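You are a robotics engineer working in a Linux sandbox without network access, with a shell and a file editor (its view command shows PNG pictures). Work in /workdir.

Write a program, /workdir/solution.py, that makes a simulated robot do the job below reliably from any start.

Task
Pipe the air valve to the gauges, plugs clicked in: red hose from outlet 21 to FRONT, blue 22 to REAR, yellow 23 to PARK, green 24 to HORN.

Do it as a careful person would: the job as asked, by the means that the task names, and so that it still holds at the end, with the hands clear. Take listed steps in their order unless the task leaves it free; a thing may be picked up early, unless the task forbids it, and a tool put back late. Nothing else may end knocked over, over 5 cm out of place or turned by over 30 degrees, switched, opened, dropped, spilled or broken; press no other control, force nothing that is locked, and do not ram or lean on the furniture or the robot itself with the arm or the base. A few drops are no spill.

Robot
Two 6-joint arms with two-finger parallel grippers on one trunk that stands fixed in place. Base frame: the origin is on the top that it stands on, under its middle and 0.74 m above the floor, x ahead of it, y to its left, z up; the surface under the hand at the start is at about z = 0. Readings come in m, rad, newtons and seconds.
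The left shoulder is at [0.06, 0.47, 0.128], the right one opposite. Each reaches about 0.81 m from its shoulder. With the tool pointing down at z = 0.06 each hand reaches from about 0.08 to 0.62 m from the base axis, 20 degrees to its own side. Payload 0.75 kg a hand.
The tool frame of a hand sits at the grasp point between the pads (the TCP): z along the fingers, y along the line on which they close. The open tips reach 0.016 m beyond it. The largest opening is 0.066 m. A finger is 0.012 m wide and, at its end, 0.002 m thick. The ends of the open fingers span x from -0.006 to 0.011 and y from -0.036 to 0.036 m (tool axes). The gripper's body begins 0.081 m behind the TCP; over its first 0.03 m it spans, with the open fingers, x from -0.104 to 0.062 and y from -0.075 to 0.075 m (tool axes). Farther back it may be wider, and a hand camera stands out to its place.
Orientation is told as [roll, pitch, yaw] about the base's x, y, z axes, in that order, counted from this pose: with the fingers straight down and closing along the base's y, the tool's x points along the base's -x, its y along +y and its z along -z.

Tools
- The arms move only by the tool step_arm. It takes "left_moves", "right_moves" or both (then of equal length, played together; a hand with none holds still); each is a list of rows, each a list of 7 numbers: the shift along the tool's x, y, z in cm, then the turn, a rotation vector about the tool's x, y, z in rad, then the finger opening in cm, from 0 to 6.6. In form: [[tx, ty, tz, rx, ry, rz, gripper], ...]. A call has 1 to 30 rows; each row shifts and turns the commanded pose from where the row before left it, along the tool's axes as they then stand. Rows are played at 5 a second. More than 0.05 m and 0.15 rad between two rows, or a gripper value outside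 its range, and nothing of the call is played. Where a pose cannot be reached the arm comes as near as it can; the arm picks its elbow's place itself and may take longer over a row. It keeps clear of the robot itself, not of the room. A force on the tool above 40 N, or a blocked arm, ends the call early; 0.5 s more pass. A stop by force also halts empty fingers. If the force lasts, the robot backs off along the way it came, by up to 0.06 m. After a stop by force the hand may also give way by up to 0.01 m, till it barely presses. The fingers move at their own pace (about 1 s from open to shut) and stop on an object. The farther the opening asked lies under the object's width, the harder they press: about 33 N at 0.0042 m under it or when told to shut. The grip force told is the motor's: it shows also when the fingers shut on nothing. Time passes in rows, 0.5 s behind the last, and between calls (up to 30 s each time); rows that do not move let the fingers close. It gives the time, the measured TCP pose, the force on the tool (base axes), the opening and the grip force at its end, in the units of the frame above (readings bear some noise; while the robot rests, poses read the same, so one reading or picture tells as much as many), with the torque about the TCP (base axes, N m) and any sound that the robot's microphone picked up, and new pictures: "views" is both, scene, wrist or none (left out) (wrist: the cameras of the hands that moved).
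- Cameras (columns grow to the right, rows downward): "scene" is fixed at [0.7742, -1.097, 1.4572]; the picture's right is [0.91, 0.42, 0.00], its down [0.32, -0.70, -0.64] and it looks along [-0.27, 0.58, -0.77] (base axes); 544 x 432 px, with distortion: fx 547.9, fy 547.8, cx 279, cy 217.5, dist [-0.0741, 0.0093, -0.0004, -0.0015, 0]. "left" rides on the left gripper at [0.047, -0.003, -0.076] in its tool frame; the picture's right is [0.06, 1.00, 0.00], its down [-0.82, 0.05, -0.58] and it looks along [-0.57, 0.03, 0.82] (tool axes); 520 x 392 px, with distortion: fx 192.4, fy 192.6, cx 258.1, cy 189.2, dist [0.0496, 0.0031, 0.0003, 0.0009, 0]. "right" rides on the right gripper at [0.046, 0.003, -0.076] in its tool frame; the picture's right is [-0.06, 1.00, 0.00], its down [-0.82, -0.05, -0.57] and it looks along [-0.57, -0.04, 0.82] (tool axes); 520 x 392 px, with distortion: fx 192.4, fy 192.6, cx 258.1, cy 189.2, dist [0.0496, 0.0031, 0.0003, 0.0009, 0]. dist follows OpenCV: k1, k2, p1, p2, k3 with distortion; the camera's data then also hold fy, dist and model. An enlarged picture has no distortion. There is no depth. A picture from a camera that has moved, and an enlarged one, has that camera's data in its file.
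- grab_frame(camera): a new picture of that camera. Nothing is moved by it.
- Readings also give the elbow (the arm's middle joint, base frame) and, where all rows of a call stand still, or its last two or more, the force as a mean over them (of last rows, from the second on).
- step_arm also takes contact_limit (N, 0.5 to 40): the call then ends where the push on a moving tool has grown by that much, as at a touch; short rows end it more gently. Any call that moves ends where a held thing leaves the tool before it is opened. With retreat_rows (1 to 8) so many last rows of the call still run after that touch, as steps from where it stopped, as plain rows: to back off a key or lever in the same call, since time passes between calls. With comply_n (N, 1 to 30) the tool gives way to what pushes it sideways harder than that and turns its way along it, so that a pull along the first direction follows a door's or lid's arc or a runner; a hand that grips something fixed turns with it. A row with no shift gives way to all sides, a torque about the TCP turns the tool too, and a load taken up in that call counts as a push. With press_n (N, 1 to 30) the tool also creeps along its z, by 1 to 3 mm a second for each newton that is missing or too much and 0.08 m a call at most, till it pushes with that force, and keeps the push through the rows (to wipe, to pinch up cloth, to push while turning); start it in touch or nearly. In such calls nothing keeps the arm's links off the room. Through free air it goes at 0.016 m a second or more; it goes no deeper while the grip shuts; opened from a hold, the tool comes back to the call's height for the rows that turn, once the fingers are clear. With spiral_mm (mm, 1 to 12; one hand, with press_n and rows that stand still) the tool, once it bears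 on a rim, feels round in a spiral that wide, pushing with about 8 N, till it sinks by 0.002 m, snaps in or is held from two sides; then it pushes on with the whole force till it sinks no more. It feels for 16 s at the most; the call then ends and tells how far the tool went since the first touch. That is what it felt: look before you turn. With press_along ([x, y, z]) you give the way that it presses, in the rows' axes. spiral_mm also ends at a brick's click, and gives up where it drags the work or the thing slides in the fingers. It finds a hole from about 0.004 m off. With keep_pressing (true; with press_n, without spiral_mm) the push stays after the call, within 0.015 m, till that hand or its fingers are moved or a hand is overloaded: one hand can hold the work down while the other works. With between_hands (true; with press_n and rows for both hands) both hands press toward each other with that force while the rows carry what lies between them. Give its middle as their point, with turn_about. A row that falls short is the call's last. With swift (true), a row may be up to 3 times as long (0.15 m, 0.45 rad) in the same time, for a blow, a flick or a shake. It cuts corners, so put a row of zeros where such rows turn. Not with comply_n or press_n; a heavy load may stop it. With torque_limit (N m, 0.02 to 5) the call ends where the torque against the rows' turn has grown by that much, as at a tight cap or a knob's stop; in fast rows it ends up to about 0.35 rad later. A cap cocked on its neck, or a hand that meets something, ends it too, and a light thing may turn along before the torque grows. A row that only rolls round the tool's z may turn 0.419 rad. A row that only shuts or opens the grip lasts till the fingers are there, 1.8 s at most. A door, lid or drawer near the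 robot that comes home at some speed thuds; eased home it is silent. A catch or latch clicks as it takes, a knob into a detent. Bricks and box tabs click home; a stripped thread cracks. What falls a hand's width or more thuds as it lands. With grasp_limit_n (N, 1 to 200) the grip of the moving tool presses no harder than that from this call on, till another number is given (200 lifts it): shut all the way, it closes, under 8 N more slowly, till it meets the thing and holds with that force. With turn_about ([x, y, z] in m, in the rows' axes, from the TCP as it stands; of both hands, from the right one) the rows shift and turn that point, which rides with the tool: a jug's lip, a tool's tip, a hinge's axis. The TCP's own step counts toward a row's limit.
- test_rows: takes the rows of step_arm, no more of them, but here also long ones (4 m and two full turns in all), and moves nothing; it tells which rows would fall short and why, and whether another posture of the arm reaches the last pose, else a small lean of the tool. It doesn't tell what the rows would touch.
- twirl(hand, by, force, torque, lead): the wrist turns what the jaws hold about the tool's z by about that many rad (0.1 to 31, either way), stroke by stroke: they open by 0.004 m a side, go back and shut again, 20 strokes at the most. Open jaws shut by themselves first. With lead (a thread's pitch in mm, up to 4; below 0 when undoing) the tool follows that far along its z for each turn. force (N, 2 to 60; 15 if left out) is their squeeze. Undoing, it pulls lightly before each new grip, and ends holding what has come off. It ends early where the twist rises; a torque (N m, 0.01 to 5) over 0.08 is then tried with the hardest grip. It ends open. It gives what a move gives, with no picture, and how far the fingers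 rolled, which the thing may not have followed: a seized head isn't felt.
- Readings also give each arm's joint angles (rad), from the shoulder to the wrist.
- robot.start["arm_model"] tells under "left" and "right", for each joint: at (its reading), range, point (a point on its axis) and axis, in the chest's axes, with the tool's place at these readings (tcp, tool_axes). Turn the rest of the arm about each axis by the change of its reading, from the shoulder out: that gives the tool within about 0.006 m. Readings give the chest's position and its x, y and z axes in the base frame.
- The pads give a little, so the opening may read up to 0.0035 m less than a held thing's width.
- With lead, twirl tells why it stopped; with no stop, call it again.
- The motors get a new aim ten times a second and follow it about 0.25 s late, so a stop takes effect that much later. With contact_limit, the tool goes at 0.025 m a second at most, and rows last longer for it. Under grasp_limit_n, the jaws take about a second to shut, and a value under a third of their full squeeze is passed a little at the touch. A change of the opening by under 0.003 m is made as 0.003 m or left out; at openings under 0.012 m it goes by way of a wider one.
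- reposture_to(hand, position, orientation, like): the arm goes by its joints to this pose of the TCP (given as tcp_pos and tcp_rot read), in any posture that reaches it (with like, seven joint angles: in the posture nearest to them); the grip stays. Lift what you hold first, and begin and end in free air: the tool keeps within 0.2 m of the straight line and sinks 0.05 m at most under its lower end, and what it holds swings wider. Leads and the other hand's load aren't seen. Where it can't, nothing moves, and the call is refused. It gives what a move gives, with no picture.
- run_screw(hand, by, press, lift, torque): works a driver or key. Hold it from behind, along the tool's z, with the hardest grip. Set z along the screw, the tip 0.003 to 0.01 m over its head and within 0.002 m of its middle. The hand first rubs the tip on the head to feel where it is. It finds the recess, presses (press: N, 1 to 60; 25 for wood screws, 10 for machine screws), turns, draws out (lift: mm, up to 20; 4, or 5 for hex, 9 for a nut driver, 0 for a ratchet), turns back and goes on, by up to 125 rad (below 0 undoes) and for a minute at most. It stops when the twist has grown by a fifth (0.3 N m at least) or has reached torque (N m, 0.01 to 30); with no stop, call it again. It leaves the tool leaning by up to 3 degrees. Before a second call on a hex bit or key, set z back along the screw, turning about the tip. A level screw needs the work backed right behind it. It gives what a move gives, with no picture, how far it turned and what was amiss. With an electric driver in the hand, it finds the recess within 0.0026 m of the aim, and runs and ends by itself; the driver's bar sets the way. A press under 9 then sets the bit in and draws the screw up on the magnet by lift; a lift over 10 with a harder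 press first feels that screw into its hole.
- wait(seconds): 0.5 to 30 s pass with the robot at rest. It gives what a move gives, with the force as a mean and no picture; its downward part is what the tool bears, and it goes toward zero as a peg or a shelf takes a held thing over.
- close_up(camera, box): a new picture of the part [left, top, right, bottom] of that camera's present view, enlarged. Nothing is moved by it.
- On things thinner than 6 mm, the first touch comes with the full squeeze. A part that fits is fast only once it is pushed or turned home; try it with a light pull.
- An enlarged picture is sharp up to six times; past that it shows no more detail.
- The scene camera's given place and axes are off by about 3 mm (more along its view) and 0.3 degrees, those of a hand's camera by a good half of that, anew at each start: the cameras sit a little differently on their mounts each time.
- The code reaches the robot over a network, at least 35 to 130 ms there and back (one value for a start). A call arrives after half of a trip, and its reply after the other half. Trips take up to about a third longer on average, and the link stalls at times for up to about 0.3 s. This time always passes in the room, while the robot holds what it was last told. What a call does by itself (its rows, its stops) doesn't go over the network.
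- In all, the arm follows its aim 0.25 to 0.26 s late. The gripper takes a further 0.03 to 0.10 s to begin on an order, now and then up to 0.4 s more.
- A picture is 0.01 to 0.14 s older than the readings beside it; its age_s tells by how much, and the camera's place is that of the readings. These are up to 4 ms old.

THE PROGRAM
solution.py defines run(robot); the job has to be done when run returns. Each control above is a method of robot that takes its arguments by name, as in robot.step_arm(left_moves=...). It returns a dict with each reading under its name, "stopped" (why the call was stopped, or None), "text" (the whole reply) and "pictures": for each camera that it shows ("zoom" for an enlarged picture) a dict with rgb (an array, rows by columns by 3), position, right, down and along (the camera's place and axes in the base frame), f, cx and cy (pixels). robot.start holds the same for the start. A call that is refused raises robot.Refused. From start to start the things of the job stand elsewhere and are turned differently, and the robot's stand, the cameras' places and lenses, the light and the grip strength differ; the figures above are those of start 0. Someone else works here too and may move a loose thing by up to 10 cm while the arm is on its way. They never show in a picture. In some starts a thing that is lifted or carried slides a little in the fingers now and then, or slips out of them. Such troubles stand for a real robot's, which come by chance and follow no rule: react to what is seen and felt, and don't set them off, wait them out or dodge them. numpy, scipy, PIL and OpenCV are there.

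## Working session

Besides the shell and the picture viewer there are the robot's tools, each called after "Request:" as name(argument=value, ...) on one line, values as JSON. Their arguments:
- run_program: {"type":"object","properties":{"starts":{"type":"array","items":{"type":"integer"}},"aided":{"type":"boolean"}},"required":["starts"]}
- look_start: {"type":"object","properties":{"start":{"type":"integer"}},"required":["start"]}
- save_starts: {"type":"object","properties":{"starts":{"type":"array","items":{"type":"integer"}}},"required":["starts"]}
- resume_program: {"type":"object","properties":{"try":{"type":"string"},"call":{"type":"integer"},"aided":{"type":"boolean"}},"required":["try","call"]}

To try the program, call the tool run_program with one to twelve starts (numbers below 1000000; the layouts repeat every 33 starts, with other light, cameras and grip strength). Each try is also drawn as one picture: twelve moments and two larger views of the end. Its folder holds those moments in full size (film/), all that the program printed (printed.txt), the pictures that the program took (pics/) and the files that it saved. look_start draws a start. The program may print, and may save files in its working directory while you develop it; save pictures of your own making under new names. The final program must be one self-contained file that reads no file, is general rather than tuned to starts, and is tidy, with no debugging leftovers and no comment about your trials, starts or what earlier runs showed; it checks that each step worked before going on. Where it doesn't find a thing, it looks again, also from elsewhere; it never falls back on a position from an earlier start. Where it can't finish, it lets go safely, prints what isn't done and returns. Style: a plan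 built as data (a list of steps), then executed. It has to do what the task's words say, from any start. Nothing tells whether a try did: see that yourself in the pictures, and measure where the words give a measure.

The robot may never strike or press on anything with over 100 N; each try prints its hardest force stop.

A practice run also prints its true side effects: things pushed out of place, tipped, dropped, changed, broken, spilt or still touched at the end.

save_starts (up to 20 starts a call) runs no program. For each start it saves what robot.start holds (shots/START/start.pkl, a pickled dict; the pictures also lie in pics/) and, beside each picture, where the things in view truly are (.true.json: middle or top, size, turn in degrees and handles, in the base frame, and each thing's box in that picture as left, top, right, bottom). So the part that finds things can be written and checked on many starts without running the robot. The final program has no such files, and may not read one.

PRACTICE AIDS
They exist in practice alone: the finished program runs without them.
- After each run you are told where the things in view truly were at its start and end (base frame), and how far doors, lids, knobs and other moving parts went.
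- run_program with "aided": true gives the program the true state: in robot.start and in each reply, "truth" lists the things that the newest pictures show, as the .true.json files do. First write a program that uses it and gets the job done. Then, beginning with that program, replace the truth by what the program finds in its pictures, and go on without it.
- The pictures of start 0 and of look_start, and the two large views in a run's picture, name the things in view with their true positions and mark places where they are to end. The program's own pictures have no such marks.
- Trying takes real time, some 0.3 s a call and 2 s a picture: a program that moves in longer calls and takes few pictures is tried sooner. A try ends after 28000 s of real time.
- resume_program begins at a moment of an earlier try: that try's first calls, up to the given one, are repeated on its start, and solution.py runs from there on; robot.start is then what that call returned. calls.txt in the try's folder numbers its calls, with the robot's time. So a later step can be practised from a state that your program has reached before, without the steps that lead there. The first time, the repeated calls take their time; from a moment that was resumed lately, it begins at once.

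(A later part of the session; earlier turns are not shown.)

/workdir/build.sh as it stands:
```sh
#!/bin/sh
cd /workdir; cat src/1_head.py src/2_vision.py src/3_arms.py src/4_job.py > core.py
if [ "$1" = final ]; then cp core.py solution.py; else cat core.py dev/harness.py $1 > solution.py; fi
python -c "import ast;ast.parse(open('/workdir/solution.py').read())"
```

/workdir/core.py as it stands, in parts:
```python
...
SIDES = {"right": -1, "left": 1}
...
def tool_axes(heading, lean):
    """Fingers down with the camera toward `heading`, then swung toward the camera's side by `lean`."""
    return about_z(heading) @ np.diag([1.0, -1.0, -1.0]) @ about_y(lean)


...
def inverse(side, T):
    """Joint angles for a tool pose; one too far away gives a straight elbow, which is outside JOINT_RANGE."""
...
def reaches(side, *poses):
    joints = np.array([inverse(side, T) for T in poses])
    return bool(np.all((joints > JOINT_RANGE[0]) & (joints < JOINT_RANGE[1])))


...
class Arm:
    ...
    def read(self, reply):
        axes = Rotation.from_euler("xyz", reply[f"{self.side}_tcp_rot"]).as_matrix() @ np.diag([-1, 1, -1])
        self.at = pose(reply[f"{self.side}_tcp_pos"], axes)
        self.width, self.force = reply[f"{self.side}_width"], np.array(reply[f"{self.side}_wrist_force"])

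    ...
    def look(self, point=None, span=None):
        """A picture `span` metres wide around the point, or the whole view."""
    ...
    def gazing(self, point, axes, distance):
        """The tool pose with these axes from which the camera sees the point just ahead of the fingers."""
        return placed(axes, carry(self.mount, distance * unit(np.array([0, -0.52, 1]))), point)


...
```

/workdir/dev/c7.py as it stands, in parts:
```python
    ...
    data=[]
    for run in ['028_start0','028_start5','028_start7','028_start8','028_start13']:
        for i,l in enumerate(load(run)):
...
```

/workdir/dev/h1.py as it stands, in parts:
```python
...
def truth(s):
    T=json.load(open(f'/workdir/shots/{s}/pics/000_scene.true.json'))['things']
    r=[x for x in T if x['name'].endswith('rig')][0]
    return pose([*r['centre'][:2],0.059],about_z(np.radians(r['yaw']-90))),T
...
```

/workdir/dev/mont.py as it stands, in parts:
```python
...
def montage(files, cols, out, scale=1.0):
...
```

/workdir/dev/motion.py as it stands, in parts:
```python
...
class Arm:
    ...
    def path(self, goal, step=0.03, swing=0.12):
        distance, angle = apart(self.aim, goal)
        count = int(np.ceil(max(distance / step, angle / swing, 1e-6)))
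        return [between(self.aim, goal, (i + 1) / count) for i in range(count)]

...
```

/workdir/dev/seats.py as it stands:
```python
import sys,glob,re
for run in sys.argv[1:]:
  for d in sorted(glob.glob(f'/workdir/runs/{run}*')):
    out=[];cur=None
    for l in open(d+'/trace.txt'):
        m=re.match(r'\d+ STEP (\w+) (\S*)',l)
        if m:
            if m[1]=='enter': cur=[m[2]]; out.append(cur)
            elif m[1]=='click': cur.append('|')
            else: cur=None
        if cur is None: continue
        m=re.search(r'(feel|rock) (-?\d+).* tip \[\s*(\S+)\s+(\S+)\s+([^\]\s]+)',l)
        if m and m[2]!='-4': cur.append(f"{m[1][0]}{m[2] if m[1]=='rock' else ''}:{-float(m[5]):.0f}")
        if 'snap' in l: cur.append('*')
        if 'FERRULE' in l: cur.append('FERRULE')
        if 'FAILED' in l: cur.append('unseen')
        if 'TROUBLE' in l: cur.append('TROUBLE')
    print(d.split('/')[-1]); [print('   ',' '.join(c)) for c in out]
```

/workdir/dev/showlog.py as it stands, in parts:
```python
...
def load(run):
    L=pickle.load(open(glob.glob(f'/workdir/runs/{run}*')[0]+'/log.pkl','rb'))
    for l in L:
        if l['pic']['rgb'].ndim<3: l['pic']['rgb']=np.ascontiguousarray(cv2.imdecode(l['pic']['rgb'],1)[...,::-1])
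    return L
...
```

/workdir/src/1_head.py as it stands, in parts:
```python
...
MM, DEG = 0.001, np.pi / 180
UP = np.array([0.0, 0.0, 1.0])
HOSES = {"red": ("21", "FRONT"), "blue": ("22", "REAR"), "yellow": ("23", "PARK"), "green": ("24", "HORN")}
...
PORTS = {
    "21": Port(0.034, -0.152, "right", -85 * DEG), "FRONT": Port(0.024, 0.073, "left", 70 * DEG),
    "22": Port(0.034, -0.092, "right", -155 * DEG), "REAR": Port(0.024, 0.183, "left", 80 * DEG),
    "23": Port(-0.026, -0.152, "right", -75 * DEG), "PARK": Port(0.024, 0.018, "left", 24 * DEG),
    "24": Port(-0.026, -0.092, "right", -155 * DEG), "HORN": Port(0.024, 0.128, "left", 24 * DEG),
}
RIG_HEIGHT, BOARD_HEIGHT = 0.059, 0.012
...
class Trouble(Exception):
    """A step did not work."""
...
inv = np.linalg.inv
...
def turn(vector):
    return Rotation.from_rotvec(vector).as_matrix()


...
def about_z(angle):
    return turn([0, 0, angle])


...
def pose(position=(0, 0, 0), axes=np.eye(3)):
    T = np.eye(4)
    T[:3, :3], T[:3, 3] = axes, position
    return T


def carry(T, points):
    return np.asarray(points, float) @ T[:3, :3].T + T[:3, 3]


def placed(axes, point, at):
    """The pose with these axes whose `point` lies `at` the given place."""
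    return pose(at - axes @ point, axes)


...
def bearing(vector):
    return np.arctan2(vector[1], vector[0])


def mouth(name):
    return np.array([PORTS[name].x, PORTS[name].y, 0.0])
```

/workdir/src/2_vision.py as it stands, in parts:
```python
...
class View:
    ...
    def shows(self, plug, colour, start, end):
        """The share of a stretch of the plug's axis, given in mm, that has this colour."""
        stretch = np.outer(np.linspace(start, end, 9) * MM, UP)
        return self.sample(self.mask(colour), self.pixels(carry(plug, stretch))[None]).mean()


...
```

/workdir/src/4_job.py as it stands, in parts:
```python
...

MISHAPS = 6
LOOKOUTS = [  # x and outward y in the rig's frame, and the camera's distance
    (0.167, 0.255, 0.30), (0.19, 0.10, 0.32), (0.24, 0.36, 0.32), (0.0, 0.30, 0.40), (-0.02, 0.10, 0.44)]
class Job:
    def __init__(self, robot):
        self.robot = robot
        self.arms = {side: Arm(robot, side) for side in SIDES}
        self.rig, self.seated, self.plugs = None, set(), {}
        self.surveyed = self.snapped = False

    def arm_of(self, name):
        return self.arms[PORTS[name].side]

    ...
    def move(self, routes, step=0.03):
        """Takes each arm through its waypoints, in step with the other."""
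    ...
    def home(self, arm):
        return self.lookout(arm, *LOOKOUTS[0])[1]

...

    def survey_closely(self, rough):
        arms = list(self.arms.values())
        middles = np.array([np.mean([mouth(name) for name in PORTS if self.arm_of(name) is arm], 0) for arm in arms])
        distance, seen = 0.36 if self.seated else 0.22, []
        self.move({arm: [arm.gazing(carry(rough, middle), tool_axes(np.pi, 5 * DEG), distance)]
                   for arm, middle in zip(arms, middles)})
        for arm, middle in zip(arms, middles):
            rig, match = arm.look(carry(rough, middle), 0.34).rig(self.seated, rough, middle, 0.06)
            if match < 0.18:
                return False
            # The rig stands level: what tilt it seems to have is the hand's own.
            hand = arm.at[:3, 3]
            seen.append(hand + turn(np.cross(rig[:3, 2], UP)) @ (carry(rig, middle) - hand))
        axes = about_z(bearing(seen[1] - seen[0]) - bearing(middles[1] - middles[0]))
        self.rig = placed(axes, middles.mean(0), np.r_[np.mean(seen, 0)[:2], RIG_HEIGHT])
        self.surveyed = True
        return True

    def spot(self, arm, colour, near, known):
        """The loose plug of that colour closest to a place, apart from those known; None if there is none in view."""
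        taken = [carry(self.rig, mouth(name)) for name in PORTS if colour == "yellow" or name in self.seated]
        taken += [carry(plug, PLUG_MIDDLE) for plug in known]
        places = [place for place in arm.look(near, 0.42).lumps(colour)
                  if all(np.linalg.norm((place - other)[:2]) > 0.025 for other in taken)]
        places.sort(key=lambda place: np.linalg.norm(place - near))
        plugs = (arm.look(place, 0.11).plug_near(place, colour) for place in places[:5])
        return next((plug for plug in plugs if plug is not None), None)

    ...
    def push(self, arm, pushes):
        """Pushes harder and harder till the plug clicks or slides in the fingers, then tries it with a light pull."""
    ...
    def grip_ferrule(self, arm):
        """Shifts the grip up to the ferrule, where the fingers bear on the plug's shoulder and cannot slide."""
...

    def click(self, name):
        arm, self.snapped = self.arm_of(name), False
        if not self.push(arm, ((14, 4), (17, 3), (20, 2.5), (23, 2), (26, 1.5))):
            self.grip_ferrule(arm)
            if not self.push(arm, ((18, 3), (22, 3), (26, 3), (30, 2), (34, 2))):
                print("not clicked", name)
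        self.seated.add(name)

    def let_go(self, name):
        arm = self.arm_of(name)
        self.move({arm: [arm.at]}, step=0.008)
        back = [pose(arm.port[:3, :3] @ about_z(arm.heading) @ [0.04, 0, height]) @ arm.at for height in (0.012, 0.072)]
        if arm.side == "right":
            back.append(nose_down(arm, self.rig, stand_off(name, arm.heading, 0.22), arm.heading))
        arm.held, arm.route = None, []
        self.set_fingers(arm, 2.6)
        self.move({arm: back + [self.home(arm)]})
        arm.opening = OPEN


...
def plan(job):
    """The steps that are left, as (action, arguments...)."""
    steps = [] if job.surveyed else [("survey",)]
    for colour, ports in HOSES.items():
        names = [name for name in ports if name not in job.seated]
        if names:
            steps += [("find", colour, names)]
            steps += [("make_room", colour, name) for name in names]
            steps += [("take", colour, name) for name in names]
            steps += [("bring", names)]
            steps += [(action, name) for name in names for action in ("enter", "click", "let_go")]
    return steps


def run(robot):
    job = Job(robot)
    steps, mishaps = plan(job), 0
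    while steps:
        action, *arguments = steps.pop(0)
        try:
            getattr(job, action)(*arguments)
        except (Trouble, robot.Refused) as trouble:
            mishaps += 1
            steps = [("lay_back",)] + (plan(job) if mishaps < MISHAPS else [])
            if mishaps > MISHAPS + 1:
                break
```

View /workdir/view/a.png

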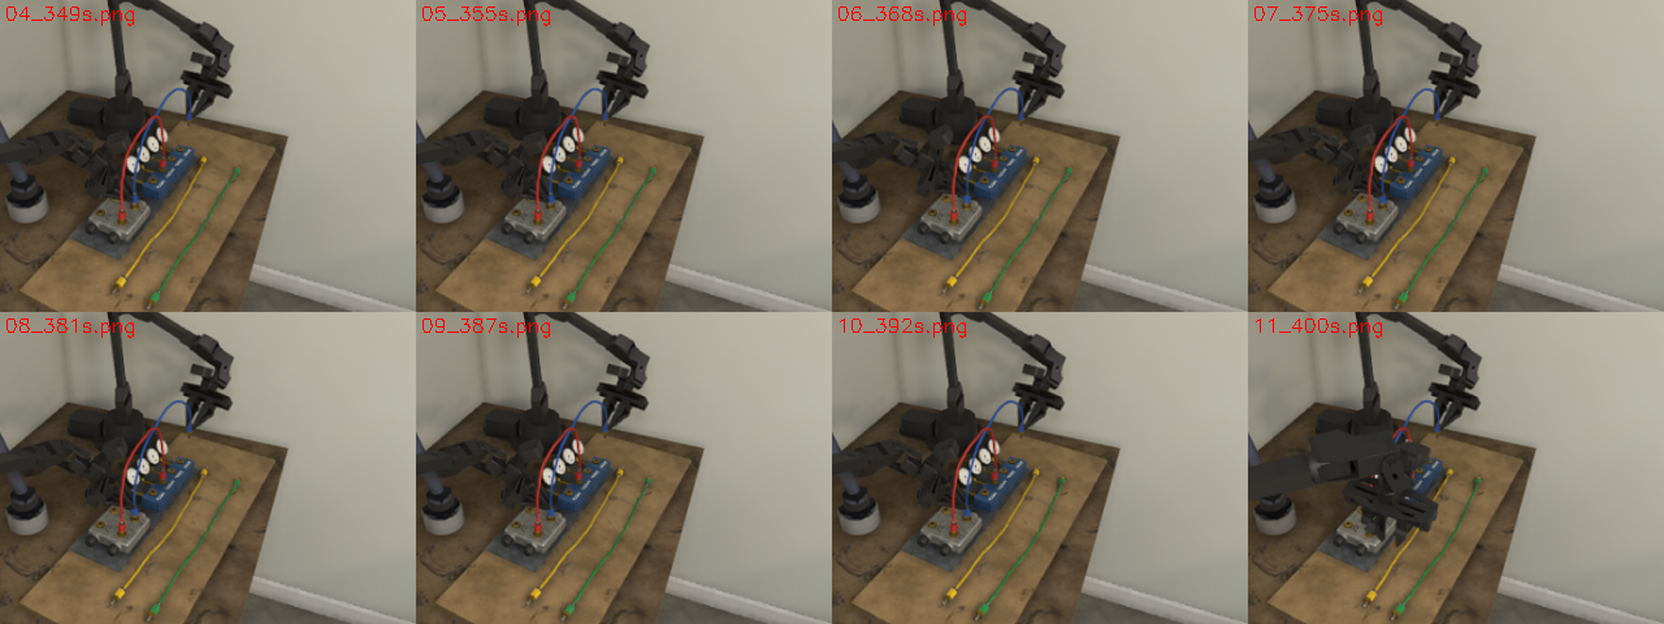

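```bash
cd /workdir && python - <<'E'
import cv2,glob,numpy as np,sys
sys.path.insert(0,'dev');from mont import montage
F=[sorted(glob.glob(f'runs/{r}/film/*.png'))[i] for r,i in (('028_start13',0),('028_start13',9),('029_start13',0),('029_start13',-1),('030_start13',0),('030_start13',1),('030_start13',2),('030_start13',3))];ims=[]
for f in F:
    im=cv2.imread(f);h,w=im.shape[:2];c=im[int(h*.35):int(h*.78),int(w*.38):int(w*.72)].copy();c=cv2.resize(c,None,fx=1.7,fy=1.7);cv2.putText(c,f[5:8]+f[-11:],(3,15),0,.5,(0,0,255),1);ims.append(c)
montage(ims,4,'view/a.png',1)
E
```

```text
(no output)
```

View /workdir/view/a.png

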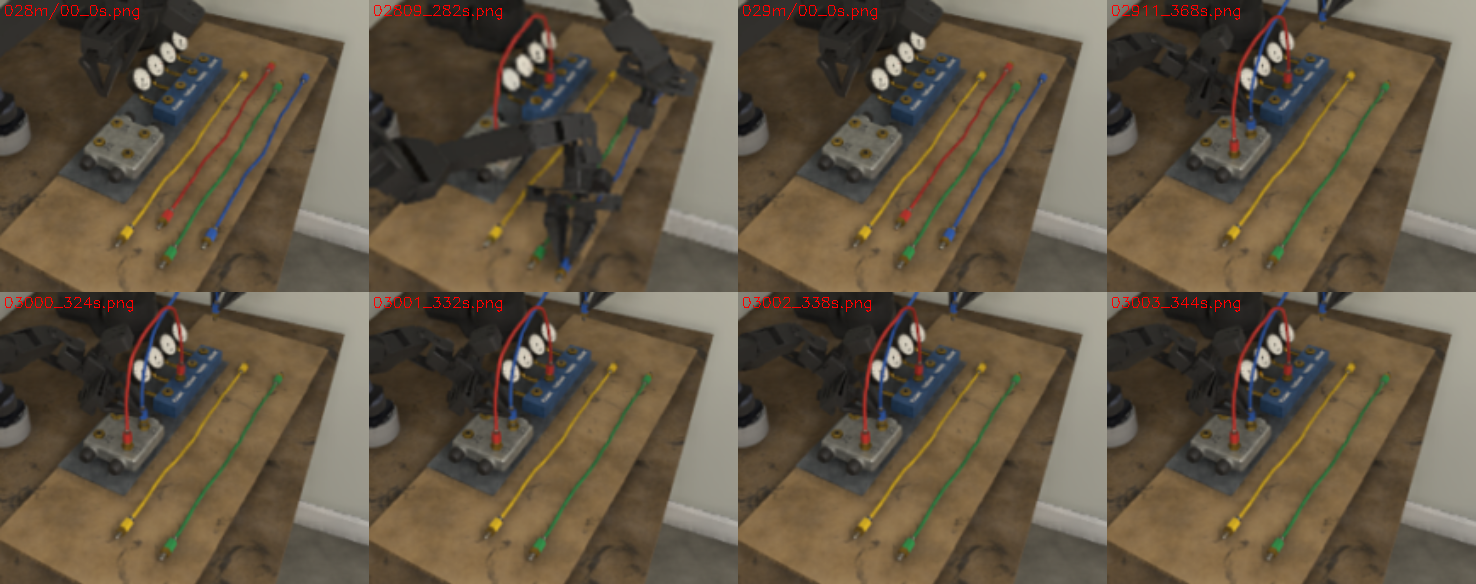

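```bash
cd /workdir && python - <<'E'
import cv2,glob,numpy as np
for f in sorted(glob.glob('runs/030_start13/film/*.png'))+sorted(glob.glob('runs/030_start13/pics/*scene.png')):
    im=cv2.imread(f).astype(float);b,g,r=cv2.split(im);m=(g>1.5*r)&(g>1.2*b)&(g>50)
    ys,xs=np.nonzero(m);k=ys<ys.min()+6;print(f[-14:],xs[k].mean().round(1),ys[k].mean().round(1),end=' | ')
E
tail -5 runs/030_start13/calls.txt
```

```text
lm/00_324s.png 197.7 166.7 | lm/01_332s.png 197.7 166.7 | lm/02_338s.png 197.7 166.7 | lm/03_344s.png 197.7 166.7 | lm/04_349s.png 197.7 166.7 | lm/05_355s.png 197.9 166.6 | lm/06_368s.png 197.7 166.7 | lm/07_375s.png 197.9 166.6 | lm/08_381s.png 197.9 166.6 | lm/09_387s.png 197.9 166.6 | lm/10_392s.png 197.7 166.7 | lm/11_400s.png 197.9 166.6 | /197_scene.png 365.0 206.2 | /200_scene.png 365.0 206.2 | /203_scene.png 365.0 206.2 | /206_scene.png 365.0 206.2 | /209_scene.png 365.0 206.2 | /212_scene.png 365.0 206.2 | /219_scene.png 364.8 206.3 | /223_scene.png 365.0 206.2 | /227_scene.png 365.0 206.2 | /231_scene.png 361.0 205.0 | /235_scene.png 359.0 205.0 | 200 391.6 s grab_frame
201 392.6 s step_arm
202 394.2 s step_arm
203 400.2 s step_arm
204 400.3 s close_up
```

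```bash
cd /workdir && python - <<'E'
s=open('src/4_job.py').read()
def sub(a,b,new):
    global s
    i=s.index(a);j=s.index(b,i) if b else len(s);s=s[:i]+new+s[j:]
sub('    def survey_closely','    def spot','''    def overlook(self, rough):
        """Each hand looks down on its own ports, from above any hoses. Gives its view, the rig's pose and the match."""
        axes, distance = tool_axes(np.pi, 5 * DEG), 0.39 if self.seated else 0.22
        self.move({arm: [arm.gazing(carry(rough, middle_of(side)), axes, distance)] for side, arm in self.arms.items()})
        views = {side: arm.look(carry(rough, middle_of(side)), 0.34) for side, arm in self.arms.items()}
        return {side: (view, *view.rig(self.seated, rough, middle_of(side), 0.06)) for side, view in views.items()}

    def survey_closely(self, rough):
        seen = {}
        for side, (_, rig, match) in self.overlook(rough).items():
            if match < 0.18:
                return False
            # The rig stands level: what tilt it seems to have is the hand's own.
            hand = self.arms[side].at[:3, 3]
            seen[side] = hand + turn(np.cross(rig[:3, 2], UP)) @ (carry(rig, middle_of(side)) - hand)
        axes = about_z(bearing(seen["left"] - seen["right"]) - bearing(middle_of("left") - middle_of("right")))
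        self.rig = placed(axes, middle_of("left"), np.r_[seen["left"][:2], RIG_HEIGHT])
        self.surveyed = True
        return True

    def inspect(self):
        """Looks over the finished work: a port that shows its open mouth has lost its plug."""
        looks = self.overlook(self.rig)
        self.move({arm: [self.home(arm)] for arm in self.arms.values()})
        for colour, names in HOSES.items():
            for name in names:
                view, rig, _ = looks[PORTS[name].side]
                port = rig @ pose(mouth(name))
                if view.match(port_edges, port) > 0.6 and view.shows(port, colour, 5, 35) < 0.2:
                    self.seated.discard(name)
                    self.clicked.discard(name)
        if len(self.seated) < len(PORTS):
            raise Trouble("a plug has come out")

''')
s=s.replace("self.rig, self.seated, self.plugs = None, set(), {}","self.rig, self.plugs, self.seated, self.clicked = None, {}, set(), set()")
sub('    def click(','    def let_go','''    def click(self, name):
        arm, self.snapped = self.arm_of(name), False
        clicked = self.push(arm, BODY_PUSHES)
        if not clicked:
            self.grip_ferrule(arm)
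            clicked = self.push(arm, SHOULDER_PUSHES)
        self.seated.add(name)
        if clicked:
            self.clicked.add(name)

''')
s=s.replace('MISHAPS = 6\n','''MISHAPS = 8
BODY_PUSHES = ((14, 4), (17, 3), (20, 2.5), (23, 2), (26, 1.5))  # newtons, and degrees of rocking
SHOULDER_PUSHES = ((18, 3), (22, 3), (26, 3), (30, 3), (34, 3))
''')
s=s.replace("    return steps\n",'    return steps + [("inspect",)]\n')
sub('def run(robot)',None,'''def run(robot):
    job = Job(robot)
    steps, mishaps = plan(job), 0
    while steps:
        action, *arguments = steps.pop(0)
        try:
            getattr(job, action)(*arguments)
        except (Trouble, robot.Refused):
            mishaps += 1
            steps = [("lay_back",)] + (plan(job) if mishaps < MISHAPS else [])
            if mishaps > MISHAPS + 1:
                break
    for colour, names in HOSES.items():
        for name in names:
            if name not in job.clicked:
                print(f"Not done: the {colour} hose is not clicked into {name}.")
''')
open('src/4_job.py','w').write(s)
s=open('src/1_head.py').read()
s+='''

def middle_of(side):
    return np.mean([mouth(name) for name, port in PORTS.items() if port.side == side], axis=0)
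'''
open('src/1_head.py','w').write(s)
E
sed -i 's/^        self.rig = placed(axes, middle_of("left"), np.r_\[seen\["left"\]\[:2\], RIG_HEIGHT\])/        self.rig = placed(axes, sum(map(middle_of, SIDES)) \/ 2, np.r_[sum(seen.values())[:2] \/ 2, RIG_HEIGHT])/' src/4_job.py
python - <<'E'
import sys;sys.path.insert(0,'/workdir/dev')
from h1 import *
class R: start=pickle.load(open('/workdir/shots/0/start.pkl','rb'))
job=Job(R)
for d in (0.36,0.39):
  Q=np.array([[inverse(side,arm.gazing(carry(truth(s)[0],middle_of(side)),tool_axes(np.pi,5*DEG),d)) for side,arm in job.arms.items()] for s in range(33)]);print(d,Q.min(0),Q.max(0))
job.rig=truth(0)[0];print([carry(inv(job.rig),job.home(a)[:3,3]) for a in job.arms.values()])
E
./build.sh
```

```text
0.36 [[ 0.8   0.07  0.2   0.07  2.02  0.83]
 [-1.09 -0.05  0.2  -0.11  2.   -1.16]] [[ 1.16  0.74  1.11  0.11  2.36  1.22]
 [-0.68  0.71  1.26 -0.06  2.36 -0.7 ]]
0.39 [[ 0.8   0.12  0.2   0.08  2.14  0.85]
 [-1.09 -0.    0.2  -0.11  2.12 -1.17]] [[ 1.16  0.7   0.93  0.11  2.43  1.23]
 [-0.68  0.68  1.09 -0.06  2.42 -0.71]]
[array([ 0.17, -0.29,  0.18]), array([0.17, 0.29, 0.18])]
```

```bash
cd /workdir && python - <<'E'
import sys;sys.path.insert(0,'/workdir/dev')
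from h1 import *
class R: start=pickle.load(open('/workdir/shots/0/start.pkl','rb'))
job=Job(R)
for head in (180,150,120):
 for lean in (-5,-15,-22):
  for d in (0.39,):
    P=[(side,arm.gazing(carry(truth(s)[0],middle_of(side)),tool_axes(head*DEG*SIDES[side],lean*DEG),d)) for side,arm in job.arms.items() for s in range(33)]
    Q=np.array([inverse(*p) for p in P]);print(head,lean,d,sum(reaches(*p) for p in P),Q.min(0)[[2,4]],Q.max(0)[4],'z',round(P[0][1][2,3],3),'gap',round(np.linalg.norm(P[0][1][:3,3]-P[33][1][:3,3]),3))
E
```

```text
180 -5 0.39 37 [0.2  1.97] 2.347519150640374 z 0.368 gap 0.223
180 -15 0.39 55 [0.2  1.86] 2.268782233207089 z 0.358 gap 0.223
180 -22 0.39 60 [0.2  1.82] 2.2352407759450443 z 0.345 gap 0.223
150 -5 0.39 44 [0.2  1.94] 2.2918803685294895 z 0.368 gap 0.255
150 -15 0.39 64 [0.2  1.75] 2.1607101252477747 z 0.358 gap 0.308
150 -22 0.39 66 [0.85 1.62] 1.799030648481416 z 0.345 gap 0.343
120 -5 0.39 52 [0.2  1.94] 2.286246377756882 z 0.368 gap 0.278
120 -15 0.39 66 [0.73 1.71] 1.8552664393915053 z 0.358 gap 0.37
120 -22 0.39 66 [1.2  1.51] 1.7223315629893872 z 0.345 gap 0.432
```

```bash
cd /workdir && python - <<'E'
s=open('src/4_job.py').read()
s=s.replace('''        axes, distance = tool_axes(np.pi, 5 * DEG), 0.39 if self.seated else 0.22
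        self.move({arm: [arm.gazing(carry(rough, middle_of(side)), axes, distance)] for side, arm in self.arms.items()})
''','''        distance = 0.39 if self.seated else 0.22
        self.move({arm: [arm.gazing(carry(rough, middle_of(side)), tool_axes(SIDES[side] * 120 * DEG, -15 * DEG), distance)]
                   for side, arm in self.arms.items()})
''')
open('src/4_job.py','w').write(s)
E
python - <<'E'
import sys;sys.path.insert(0,'/workdir/dev')
from h1 import *
class R: start=pickle.load(open('/workdir/shots/0/start.pkl','rb'))
job=Job(R)
P=[(side,arm.gazing(carry(truth(s)[0],middle_of(side)),tool_axes(120*DEG*SIDES[side],-15*DEG),.22)) for side,arm in job.arms.items() for s in range(33)]
print(sum(reaches(*p) for p in P))
E
./build.sh
```

```text
66
```

Request:
run_program(starts=[7,8,10,13,5,14,24,2], aided=true)

```text
start 7: the program ran to its end; ended at 560 s after 301 calls; force stops 0; side effects: none; picture: runs/031_start7/film.png
truly, at the start (base frame, m): red air hose middle [0.408, 0.01, 0.016]; red hose plug middle [0.42, -0.243, 0.019], turned -87.0 degrees; red hose plug middle [0.398, 0.263, 0.019], turned -86.0 degrees; blue air hose middle [0.488, 0.013, 0.016]; blue hose plug middle [0.5, -0.24, 0.019], turned -86.0 degrees; blue hose plug middle [0.478, 0.267, 0.019], turned -86.0 degrees; yellow air hose middle [0.371, -0.056, 0.016]; yellow hose plug middle [0.383, -0.309, 0.019], turned -87.0 degrees; yellow hose plug middle [0.361, 0.198, 0.019], turned -86.0 degrees; green air hose middle [0.451, -0.052, 0.016]; green hose plug middle [0.462, -0.306, 0.019], turned -87.0 degrees; green hose plug middle [0.441, 0.201, 0.019], turned -86.0 degrees; air valve test rig middle [0.264, -0.028, 0.058], turned 92.0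 degrees; air valve job board middle [0.352, -0.024, 0.006], turned 92.0 degrees
truly, at the end (base frame, m): red air hose middle [0.4, -0.07, 0.101]; red hose plug middle [0.303, -0.177, 0.07], turned 95.0 degrees; red hose plug middle [0.377, 0.114, 0.02], turned 40.0 degrees; blue air hose middle [0.49, 0.012, 0.016]; blue hose plug middle [0.506, -0.242, 0.019], turned -86.0 degrees; blue hose plug middle [0.479, 0.265, 0.019], turned -90.0 degrees; yellow air hose middle [0.364, -0.056, 0.016]; yellow hose plug middle [0.383, -0.309, 0.019], turned -87.0 degrees; yellow hose plug middle [0.356, 0.196, 0.019], turned -94.0 degrees; green air hose middle [0.449, -0.054, 0.016]; green hose plug middle [0.461, -0.307, 0.019], turned -85.0 degrees; green hose plug middle [0.43, 0.199, 0.019], turned -83.0 degrees; air valve job board middle [0.353, -0.025, 0.006], turned 92.0 degrees; air valve test rig middle [0.265, -0.028, 0.058], turned 92.0 degrees
75s [enter 21] port 21 is not seen
172s [enter 21] port 21 is not seen
301s [enter 21] port 21 is not seen
462s [enter FRONT] port FRONT is not seen
496s [make_room red FRONT] the red plug is out of reach
514s [take red FRONT 0.2617993877991494] the red plug is no longer where it was
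534s [take red FRONT] the red plug is no longer where it was
552s [take red FRONT 0.2617993877991494] the red plug is no longer where it was
Not done: the red hose is not clicked into FRONT.
Not done: the blue hose is not clicked into 22.
Not done: the blue hose is not clicked into REAR.
Not done: the yellow hose is not clicked into 23.
Not done: the yellow hose is not clicked into PARK.
Not done: the green hose is not clicked into 24.
Not done: the green hose is not clicked into HORN.
seated 1 real 957

start 8: the program ran to its end; ended at 726 s after 363 calls; force stops 0; side effects: none; picture: runs/031_start8/film.png
truly, at the start (base frame, m): red air hose middle [0.378, -0.034, 0.016]; red hose plug middle [0.383, -0.287, 0.019], turned -88.0 degrees; red hose plug middle [0.375, 0.22, 0.019], turned -87.0 degrees; blue air hose middle [0.458, -0.033, 0.016]; blue hose plug middle [0.463, -0.286, 0.019], turned -88.0 degrees; blue hose plug middle [0.455, 0.221, 0.019], turned -88.0 degrees; yellow air hose middle [0.339, -0.098, 0.016]; yellow hose plug middle [0.344, -0.352, 0.019], turned -88.0 degrees; yellow hose plug middle [0.336, 0.155, 0.019], turned -88.0 degrees; green air hose middle [0.419, -0.097, 0.016]; green hose plug middle [0.424, -0.351, 0.019], turned -88.0 degrees; green hose plug middle [0.416, 0.156, 0.019], turned -88.0 degrees; air valve test rig middle [0.233, -0.068, 0.058], turned 91.0 degrees; air valve job board middle [0.321, -0.067, 0.006], turned 91.0 degrees
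truly, at the end (base frame, m): red air hose middle [0.254, -0.109, 0.195]; red hose plug middle [0.266, -0.222, 0.071], turned 125.0 degrees; red hose plug middle [0.254, 0.003, 0.07], turned 77.0 degrees; blue air hose middle [0.248, -0.023, 0.187]; blue hose plug middle [0.265, -0.161, 0.07], turned 59.0 degrees; blue hose plug middle [0.252, 0.113, 0.07], turned 53.0 degrees; yellow air hose middle [0.237, -0.139, 0.198]; yellow hose plug middle [0.206, -0.222, 0.07], turned 135.0 degrees; yellow hose plug middle [0.254, -0.052, 0.07], turned 19.0 degrees; green air hose middle [0.229, -0.05, 0.194]; green hose plug middle [0.253, 0.058, 0.07], turned -4.0 degrees; air valve job board middle [0.322, -0.067, 0.006], turned 91.0 degrees; air valve test rig middle [0.232, -0.072, 0.058], turned 91.0 degrees
52s [bring ['21', 'FRONT']] the plug slipped out of the left hand
247s [bring ['22', 'REAR']] the plug slipped out of the right hand
seated 8 real 1680

start 10: the program ran to its end; ended at 761 s after 376 calls; force stops 0; side effects: none; picture: runs/031_start10/film.png
truly, at the start (base frame, m): red air hose middle [0.382, 0.184, 0.016]; red hose plug middle [0.379, -0.07, 0.019], turned -90.0 degrees; red hose plug middle [0.387, 0.437, 0.019], turned -89.0 degrees; blue air hose middle [0.462, 0.182, 0.016]; blue hose plug middle [0.459, -0.071, 0.019], turned -90.0 degrees; blue hose plug middle [0.467, 0.436, 0.019], turned -89.0 degrees; yellow air hose middle [0.341, 0.12, 0.016]; yellow hose plug middle [0.338, -0.133, 0.019], turned -90.0 degrees; yellow hose plug middle [0.346, 0.374, 0.019], turned -89.0 degrees; green air hose middle [0.421, 0.119, 0.016]; green hose plug middle [0.418, -0.134, 0.019], turned -90.0 degrees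; green hose plug middle [0.426, 0.372, 0.019], turned -89.0 degrees; air valve test rig middle [0.237, 0.154, 0.058], turned 89.0 degrees; air valve job board middle [0.325, 0.153, 0.006], turned 89.0 degrees
truly, at the end (base frame, m): red air hose middle [0.258, 0.114, 0.195]; red hose plug middle [0.265, 0.002, 0.07], turned 123.0 degrees; red hose plug middle [0.259, 0.228, 0.071], turned 70.0 degrees; blue air hose middle [0.255, 0.2, 0.188]; blue hose plug middle [0.266, 0.062, 0.07], turned 54.0 degrees; blue hose plug middle [0.261, 0.337, 0.07], turned 111.0 degrees; yellow air hose middle [0.24, 0.086, 0.199]; yellow hose plug middle [0.205, 0.003, 0.07], turned 75.0 degrees; yellow hose plug middle [0.258, 0.173, 0.07], turned 26.0 degrees; green air hose middle [0.236, 0.173, 0.195]; green hose plug middle [0.206, 0.063, 0.07], turned 54.0 degrees; green hose plug middle [0.26, 0.283, 0.07], turned 23.0 degrees; air valve job board middle [0.324, 0.153, 0.006], turned 89.0 degrees; air valve test rig middle [0.236, 0.153, 0.058], turned 89.0 degrees
575s [bring ['24', 'HORN']] the plug slipped out of the left hand
seated 8 real 1681

start 13: the program ran to its end; ended at 695 s after 339 calls; force stops 0; side effects: none; picture: runs/031_start13/film.png
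truly, at the start (base frame, m): red air hose middle [0.398, 0.172, 0.016]; red hose plug middle [0.368, -0.08, 0.019], turned -96.0 degrees; red hose plug middle [0.429, 0.424, 0.019], turned -95.0 degrees; blue air hose middle [0.477, 0.163, 0.016]; blue hose plug middle [0.448, -0.089, 0.019], turned -96.0 degrees; blue hose plug middle [0.508, 0.414, 0.019], turned -95.0 degrees; yellow air hose middle [0.351, 0.113, 0.016]; yellow hose plug middle [0.321, -0.138, 0.019], turned -96.0 degrees; yellow hose plug middle [0.381, 0.365, 0.019], turned -95.0 degrees; green air hose middle [0.43, 0.104, 0.016]; green hose plug middle [0.4, -0.148, 0.019], turned -96.0 degrees; green hose plug middle [0.461, 0.355, 0.019], turned -95.0 degrees; air valve test rig middle [0.25, 0.158, 0.058], turned 83.0 degrees; air valve job board middle [0.337, 0.147, 0.006], turned 83.0 degrees
truly, at the end (base frame, m): red air hose middle [0.265, 0.115, 0.195]; red hose plug middle [0.262, 0.003, 0.071], turned 117.0 degrees; red hose plug middle [0.28, 0.228, 0.07], turned 63.0 degrees; blue air hose middle [0.272, 0.201, 0.188]; blue hose plug middle [0.27, 0.063, 0.07], turned 49.0 degrees; blue hose plug middle [0.293, 0.337, 0.07], turned 103.0 degrees; yellow air hose middle [0.244, 0.092, 0.199]; yellow hose plug middle [0.203, 0.011, 0.07], turned 69.0 degrees; yellow hose plug middle [0.274, 0.174, 0.07], turned -12.0 degrees; green air hose middle [0.25, 0.177, 0.195]; green hose plug middle [0.21, 0.07, 0.07], turned 21.0 degrees; green hose plug middle [0.287, 0.283, 0.07], turned 18.0 degrees; air valve job board middle [0.337, 0.147, 0.006], turned 83.0 degrees; air valve test rig middle [0.249, 0.156, 0.058], turned 83.0 degrees
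seated 8 real 1557

start 5: the program ran to its end; ended at 746 s after 423 calls; force stops 0; side effects: air green hose a on the floor; air green hose b on the floor; picture: runs/031_start5/film.png
truly, at the start (base frame, m): red air hose middle [0.415, -0.01, 0.016]; red hose plug middle [0.412, -0.263, 0.019], turned -90.0 degrees; red hose plug middle [0.419, 0.244, 0.019], turned -89.0 degrees; blue air hose middle [0.495, -0.011, 0.016]; blue hose plug middle [0.492, -0.265, 0.019], turned -90.0 degrees; blue hose plug middle [0.499, 0.242, 0.019], turned -89.0 degrees; yellow air hose middle [0.374, -0.073, 0.016]; yellow hose plug middle [0.371, -0.327, 0.019], turned -90.0 degrees; yellow hose plug middle [0.378, 0.18, 0.019], turned -89.0 degrees; green air hose middle [0.454, -0.075, 0.016]; green hose plug middle [0.451, -0.328, 0.019], turned -90.0 degrees; green hose plug middle [0.458, 0.179, 0.019], turned -89.0 degrees; air valve test rig middle [0.269, -0.04, 0.058], turned 89.0 degrees; air valve job board middle [0.357, -0.041, 0.006], turned 89.0 degrees
truly, at the end (base frame, m): red air hose middle [0.287, -0.078, 0.195]; red hose plug middle [0.296, -0.191, 0.07], turned 66.0 degrees; red hose plug middle [0.291, 0.034, 0.07], turned 72.0 degrees; blue air hose middle [0.286, 0.007, 0.188]; blue hose plug middle [0.297, -0.131, 0.07], turned -3.0 degrees; blue hose plug middle [0.293, 0.144, 0.07], turned 83.0 degrees; yellow air hose middle [0.268, -0.107, 0.198]; yellow hose plug middle [0.236, -0.19, 0.07], turned 73.0 degrees; yellow hose plug middle [0.29, -0.021, 0.07], turned 1.0 degrees; green air hose middle [0.534, -0.175, -0.735]; green hose plug middle [0.725, -0.217, -0.731], turned 135.0 degrees; green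 hose plug middle [0.414, -0.341, -0.733], turned 82.0 degrees; air valve job board middle [0.357, -0.041, 0.006], turned 89.0 degrees; air valve test rig middle [0.267, -0.041, 0.058], turned 89.0 degrees
352s [bring ['23', 'PARK']] the plug slipped out of the right hand
415s [bring ['23', 'PARK']] the plug slipped out of the right hand
642s [bring ['24', 'HORN']] the plug slipped out of the left hand
670s [find green ['24', 'HORN']] a green plug is not found
687s [find green ['24', 'HORN']] a green plug is not found
704s [find green ['24', 'HORN']] a green plug is not found
722s [find green ['24', 'HORN']] a green plug is not found
739s [find green ['24', 'HORN']] a green plug is not found
Not done: the green hose is not clicked into 24.
Not done: the green hose is not clicked into HORN.
seated 6 real 1570

start 14: the program ran to its end; ended at 484 s after 278 calls; force stops 0; side effects: none; picture: runs/031_start14/film.png
truly, at the start (base frame, m): red air hose middle [0.385, 0.145, 0.016]; red hose plug middle [0.374, -0.109, 0.019], turned -92.0 degrees; red hose plug middle [0.397, 0.398, 0.019], turned -91.0 degrees; blue air hose middle [0.465, 0.141, 0.016]; blue hose plug middle [0.454, -0.112, 0.019], turned -92.0 degrees; blue hose plug middle [0.477, 0.394, 0.019], turned -91.0 degrees; yellow air hose middle [0.342, 0.083, 0.016]; yellow hose plug middle [0.331, -0.171, 0.019], turned -92.0 degrees; yellow hose plug middle [0.354, 0.336, 0.019], turned -91.0 degrees; green air hose middle [0.422, 0.079, 0.016]; green hose plug middle [0.411, -0.174, 0.019], turned -92.0 degrees; green hose plug middle [0.434, 0.332, 0.019], turned -91.0 degrees; air valve test rig middle [0.238, 0.119, 0.058], turned 87.0 degrees; air valve job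 board middle [0.326, 0.115, 0.006], turned 87.0 degrees
truly, at the end (base frame, m): red air hose middle [0.265, 0.078, 0.195]; red hose plug middle [0.262, -0.034, 0.07], turned 121.0 degrees; red hose plug middle [0.263, 0.191, 0.07], turned 68.0 degrees; blue air hose middle [0.265, 0.164, 0.189]; blue hose plug middle [0.264, 0.026, 0.071], turned 52.0 degrees; blue hose plug middle [0.269, 0.301, 0.07], turned 107.0 degrees; yellow air hose middle [0.337, 0.082, 0.016]; yellow hose plug middle [0.323, -0.171, 0.019], turned -95.0 degrees; yellow hose plug middle [0.328, 0.335, 0.019], turned -83.0 degrees; green air hose middle [0.422, 0.079, 0.016]; green hose plug middle [0.411, -0.174, 0.019], turned -91.0 degrees; green hose plug middle [0.434, 0.332, 0.019], turned -95.0 degrees; air valve job board middle [0.326, 0.115, 0.006], turned 87.0 degrees; air valve test rig middle [0.237, 0.118, 0.058], turned 87.0 degrees
24s [take red 21] the red plug is no longer where it was
81s [bring ['21', 'FRONT']] the plug slipped out of the left hand
420s [make_room yellow PARK] the yellow plug is out of reach
431s [make_room yellow PARK] the yellow plug is out of reach
441s [make_room yellow PARK] the yellow plug is out of reach
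451s [make_room yellow PARK] the yellow plug is out of reach
462s [make_room yellow PARK] the yellow plug is out of reach
474s [make_room yellow PARK] the yellow plug is out of reach
Not done: the yellow hose is not clicked into 23.
Not done: the yellow hose is not clicked into PARK.
Not done: the green hose is not clicked into 24.
Not done: the green hose is not clicked into HORN.
seated 4 real 837

start 24: the program ran to its end; ended at 225 s after 150 calls; force stops 0; side effects: none; picture: runs/031_start24/film.png
truly, at the start (base frame, m): red air hose middle [0.412, 0.156, 0.016]; red hose plug middle [0.394, -0.097, 0.019], turned -94.0 degrees; red hose plug middle [0.432, 0.409, 0.019], turned -93.0 degrees; blue air hose middle [0.492, 0.15, 0.016]; blue hose plug middle [0.474, -0.103, 0.019], turned -93.0 degrees; blue hose plug middle [0.512, 0.403, 0.019], turned -93.0 degrees; yellow air hose middle [0.367, 0.095, 0.016]; yellow hose plug middle [0.349, -0.158, 0.019], turned -94.0 degrees; yellow hose plug middle [0.387, 0.348, 0.019], turned -93.0 degrees; green air hose middle [0.447, 0.089, 0.016]; green hose plug middle [0.429, -0.164, 0.019], turned -94.0 degrees; green hose plug middle [0.467, 0.342, 0.019], turned -93.0 degrees; air valve test rig middle [0.265, 0.135, 0.058], turned 86.0 degrees; air valve job board middle [0.353, 0.128, 0.006], turned 86.0 degrees
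truly, at the end (base frame, m): red air hose middle [0.41, 0.159, 0.017]; red hose plug middle [0.387, -0.094, 0.019], turned -5.0 degrees; red hose plug middle [0.428, 0.412, 0.019], turned 176.0 degrees; blue air hose middle [0.492, 0.15, 0.016]; blue hose plug middle [0.474, -0.103, 0.019], turned -93.0 degrees; blue hose plug middle [0.512, 0.403, 0.019], turned -93.0 degrees; yellow air hose middle [0.367, 0.095, 0.016]; yellow hose plug middle [0.349, -0.158, 0.019], turned -90.0 degrees; yellow hose plug middle [0.387, 0.348, 0.019], turned -93.0 degrees; green air hose middle [0.447, 0.089, 0.016]; green hose plug middle [0.429, -0.164, 0.019], turned -90.0 degrees; green hose plug middle [0.467, 0.342, 0.019], turned -93.0 degrees; air valve job board middle [0.353, 0.129, 0.006], turned 86.0 degrees; air valve test rig middle [0.265, 0.135, 0.058], turned 86.0 degrees
42s [take red 21] the right hand has a poor grip on the red plug
73s [take red 21] the right hand missed the red plug
98s [take red 21] the right hand missed the red plug
123s [take red 21] the right hand missed the red plug
148s [take red 21] the right hand missed the red plug
174s [take red 21] the right hand has a poor grip on the red plug
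201s [take red 21] the right hand missed the red plug
218s [take red 21] the right hand cannot grip the plug where it lies
Not done: the red hose is not clicked into 21.
Not done: the red hose is not clicked into FRONT.
Not done: the blue hose is not clicked into 22.
Not done: the blue hose is not clicked into REAR.
Not done: the yellow hose is not clicked into 23.
Not done: the yellow hose is not clicked into PARK.
Not done: the green hose is not clicked into 24.
Not done: the green hose is not clicked into HORN.
seated 0 real 265

start 2: the program ran to its end; ended at 790 s after 402 calls; force stops 0; side effects: none; picture: runs/031_start2/film.png
truly, at the start (base frame, m): red air hose middle [0.4, -0.052, 0.016]; red hose plug middle [0.404, -0.306, 0.019], turned -89.0 degrees; red hose plug middle [0.397, 0.201, 0.019], turned -88.0 degrees; blue air hose middle [0.48, -0.051, 0.016]; blue hose plug middle [0.484, -0.305, 0.019], turned -88.0 degrees; blue hose plug middle [0.477, 0.202, 0.019], turned -88.0 degrees; yellow air hose middle [0.36, -0.117, 0.016]; yellow hose plug middle [0.364, -0.37, 0.019], turned -89.0 degrees; yellow hose plug middle [0.358, 0.137, 0.019], turned -88.0 degrees; green air hose middle [0.44, -0.116, 0.016]; green hose plug middle [0.444, -0.369, 0.019], turned -89.0 degrees; green hose plug middle [0.438, 0.138, 0.019], turned -88.0 degrees; air valve test rig middle [0.255, -0.086, 0.058], turned 91.0 degrees; air valve job board middle [0.343, -0.085, 0.006], turned 91.0 degrees
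truly, at the end (base frame, m): red air hose middle [0.277, -0.126, 0.195]; red hose plug middle [0.288, -0.237, 0.07], turned 95.0 degrees; red hose plug middle [0.276, -0.012, 0.07], turned 68.0 degrees; blue air hose middle [0.271, -0.039, 0.188]; blue hose plug middle [0.287, -0.177, 0.07], turned 60.0 degrees; blue hose plug middle [0.274, 0.098, 0.071], turned 54.0 degrees; yellow air hose middle [0.259, -0.152, 0.199]; yellow hose plug middle [0.228, -0.238, 0.071], turned 75.0 degrees; yellow hose plug middle [0.276, -0.067, 0.07], turned 25.0 degrees; green air hose middle [0.252, -0.065, 0.195]; green hose plug middle [0.227, -0.178, 0.07], turned 33.0 degrees; green hose plug middle [0.275, 0.043, 0.07], turned -6.0 degrees; air valve job board middle [0.343, -0.086, 0.006], turned 91.0 degrees; air valve test rig middle [0.255, -0.087, 0.058], turned 91.0 degrees
402s [bring ['23', 'PARK']] the plug slipped out of the left hand
420s [make_room yellow 23] the yellow plug is out of reach
434s [make_room yellow 23] the yellow plug is out of reach
seated 8 real 1791
```

```bash
cd /workdir; python dev/seats.py 031; for s in 8 10 5 14 2; do echo == $s; grep -B9 "slipped" runs/031_start$s/trace.txt | grep "held \|gripped\|!!\|STEP bring\|TROUBLE" | grep -v "^[0-9]* *pic" | cut -c1-150 | sed 's/; the commanded.*//'; done
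```

```text
031_start10
    21 f:2 r8:7 | r14:9 r17:11 r20:14 * r23:17
    FRONT f:2 r8:4 f:5 r11:6 | r14:8 * r17:10
    22 unseen f:4 r8:7 | r14:9 * r17:14
    REAR f:2 r8:4 f:4 r11:7 | r14:9 r17:10 r20:11 * r23:14
    23 f:3 r8:7 | r14:8 r17:11 * r20:14
    PARK f:2 r8:6 | r14:8 * r17:11
    24 unseen f:2 r8:6 | r14:8 r17:10 * r20:14
    HORN f:2 r8:4 f:5 r11:6 | r14:8 r17:9 r20:10 * r23:12
031_start13
    21 f:4 r8:8 | r14:9 * r17:14
    FRONT f:2 r8:6 | r14:8 r17:10 * r20:13
    22 unseen f:3 r8:6 | r14:8 r17:10 * r20:14
    REAR f:2 r8:5 f:5 r11:8 | r14:9 r17:10 r20:12 * r23:14
    23 f:4 r8:8 | r14:9 r17:11 r20:14 * r23:17
    PARK f:3 r8:6 | r14:9 * r17:12
    24 unseen f:4 r8:7 | r14:8 * r17:14
    HORN f:3 r8:6 | r14:8 r17:10 * r20:13
031_start14
    21 unseen f:4 r8:8 | r14:11 * r17:17
    FRONT f:3 r8:6 | r14:8 * r17:11
    22 f:3 r8:7 | r14:8 * r17:13
    REAR f:1 r8:4 f:5 r11:7 | r14:9 r17:12 * r20:14
031_start2
    21 f:2 r8:6 | r14:8 r17:11 * r20:13
    FRONT f:3 r8:7 | r14:8 * r17:13
    22 f:4 r8:7 | r14:8 r17:11 * r20:14
    REAR f:4 r8:7 | r14:9 * r17:13
    23 f:3 r8:5 f:7 r11:8 | r14:8 r17:9 * r20:12
    PARK f:2 r8:6 | r14:7 r17:9 * r20:12
    24 f:2 r8:6 | r14:9 * r17:14
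    HORN f:3 r8:6 | r14:8 r17:10 * r20:14
031_start24
031_start5
    21 f:2 r8:6 | r14:8 r17:9 * r20:12
    FRONT f:3 r8:7 | r14:9 * r17:13
    22 f:4 r8:7 | r14:8 * r17:12
    REAR f:4 r8:8 | r14:10 r17:13 * r20:15
    23 f:2 r8:5 f:6 r11:8 | r14:8 r17:10 * r20:13
    PARK f:3 r8:6 | r14:9 r17:10 * r20:14
031_start7
    21 unseen unseen unseen unseen TROUBLE
    21 unseen unseen unseen unseen TROUBLE
    21 unseen unseen unseen unseen TROUBLE
    21 f:3 r8:7 | r14:8 r17:10 * r20:14
    FRONT unseen unseen unseen unseen TROUBLE
031_start8
    21 f:4 r8:6 | r14:7 r17:9 * r20:12
    FRONT f:4 r8:7 | r14:10 * r17:14
    22 f:4 r8:6 | r14:8 r17:10 * r20:13
    REAR f:3 r8:7 | r14:8 r17:11 r20:13 * r23:16
    23 f:2 r8:4 f:6 r11:7 | r14:8 r17:9 * r20:13
    PARK f:2 r8:6 | r14:8 r17:10 r20:11 * r23:14
    24 f:3 r8:6 | r14:8 r17:11 * r20:14
    HORN f:3 r8:7 | r14:9 r17:12 * r20:15
== 8
49   held [20.4 -0.2 23.5] 52.0 off [-0.1 -2.  -4.3] w 0.0152 TRUE z 0.019 tilt 91
49   gripped left z 0.0232 F [-2.1 -1.7  8.9]
49 STEP bring ['21', 'FRONT'] call 30
52   !! call 31 stopped in row 6 (left hand): the held thing left the tool
52 TROUBLE the plug slipped out of the left hand
244   held [18.8 -0.1 24. ] 52.9 off [-0.2 -0.2 -3.3] w 0.0152 TRUE z 0.019 tilt 91
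244   gripped left z 0.0233 F [-1.7 -0.1  5.8]
244 STEP bring ['22', 'REAR'] call 133
247   !! call 134 stopped in row 6 (right hand): the held thing left the tool
247 TROUBLE the plug slipped out of the right hand
== 10
572   held [16.3  0.3 22.2] 52.3 off [ 0.3 -0.4 -0.2] w 0.0153 TRUE z 0.019 tilt 91
572   gripped left z 0.034 F [ 1.3 -1.3  9.9]
572 STEP bring ['24', 'HORN'] call 288
575   !! call 289 stopped in row 6 (left hand): the held thing left the tool
575 TROUBLE the plug slipped out of the left hand
== 5
345   held [17.9  1.8 20. ] 52.6 off [ 1.6 -3.  -0.2] w 0.0154 TRUE z 0.019 tilt 91
345   gripped left z 0.0297 F [-0.2 -1.9  4.6]
345 STEP bring ['23', 'PARK'] call 172
352   !! call 173 stopped in row 28 (right hand): the held thing left the tool
352 TROUBLE the plug slipped out of the right hand
412   held [17.7  1.8 23.8] 49.1 off [ 1.6 -1.6 -2.8] w 0.015 TRUE z 0.02 tilt 86
412   gripped left z 0.03 F [ 0.  -1.2  3.4]
412 STEP bring ['23', 'PARK'] call 206
415   !! call 207 stopped in row 6 (right hand): the held thing left the tool
415 TROUBLE the plug slipped out of the right hand
635   held [15.6  1.9 22.8] 49.9 off [ 1.6 -0.7 -0.4] w 0.015 TRUE z 0.02 tilt 91
635   gripped left z 0.0315 F [-2.9  3.8  1.4]
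635 STEP bring ['24', 'HORN'] call 314
642   !! call 315 stopped in row 29 (left hand): the held thing left the tool
642 TROUBLE the plug slipped out of the left hand
== 14
78   held [20.2  0.2 19.5] 48.6 off [ 0.1 -6.7 -1.9] w 0.0152 TRUE z 0.02 tilt 91
78   gripped left z 0.0279 F [-0.3 -0.8  4. ]
78 STEP bring ['21', 'FRONT'] call 47
81   !! call 48 stopped in row 5 (left hand): the held thing left the tool
81 TROUBLE the plug slipped out of the left hand
== 2
399   held [17.6 -0.3 23.4] 53.3 off [-0.2  0.2 -1.9] w 0.0151 TRUE z 0.02 tilt 91
399   gripped left z 0.0315 F [0.1 0.3 4.1]
399 STEP bring ['23', 'PARK'] call 203
402   !! call 204 stopped in row 6 (left hand): the held thing left the tool
402 TROUBLE the plug slipped out of the left hand
```

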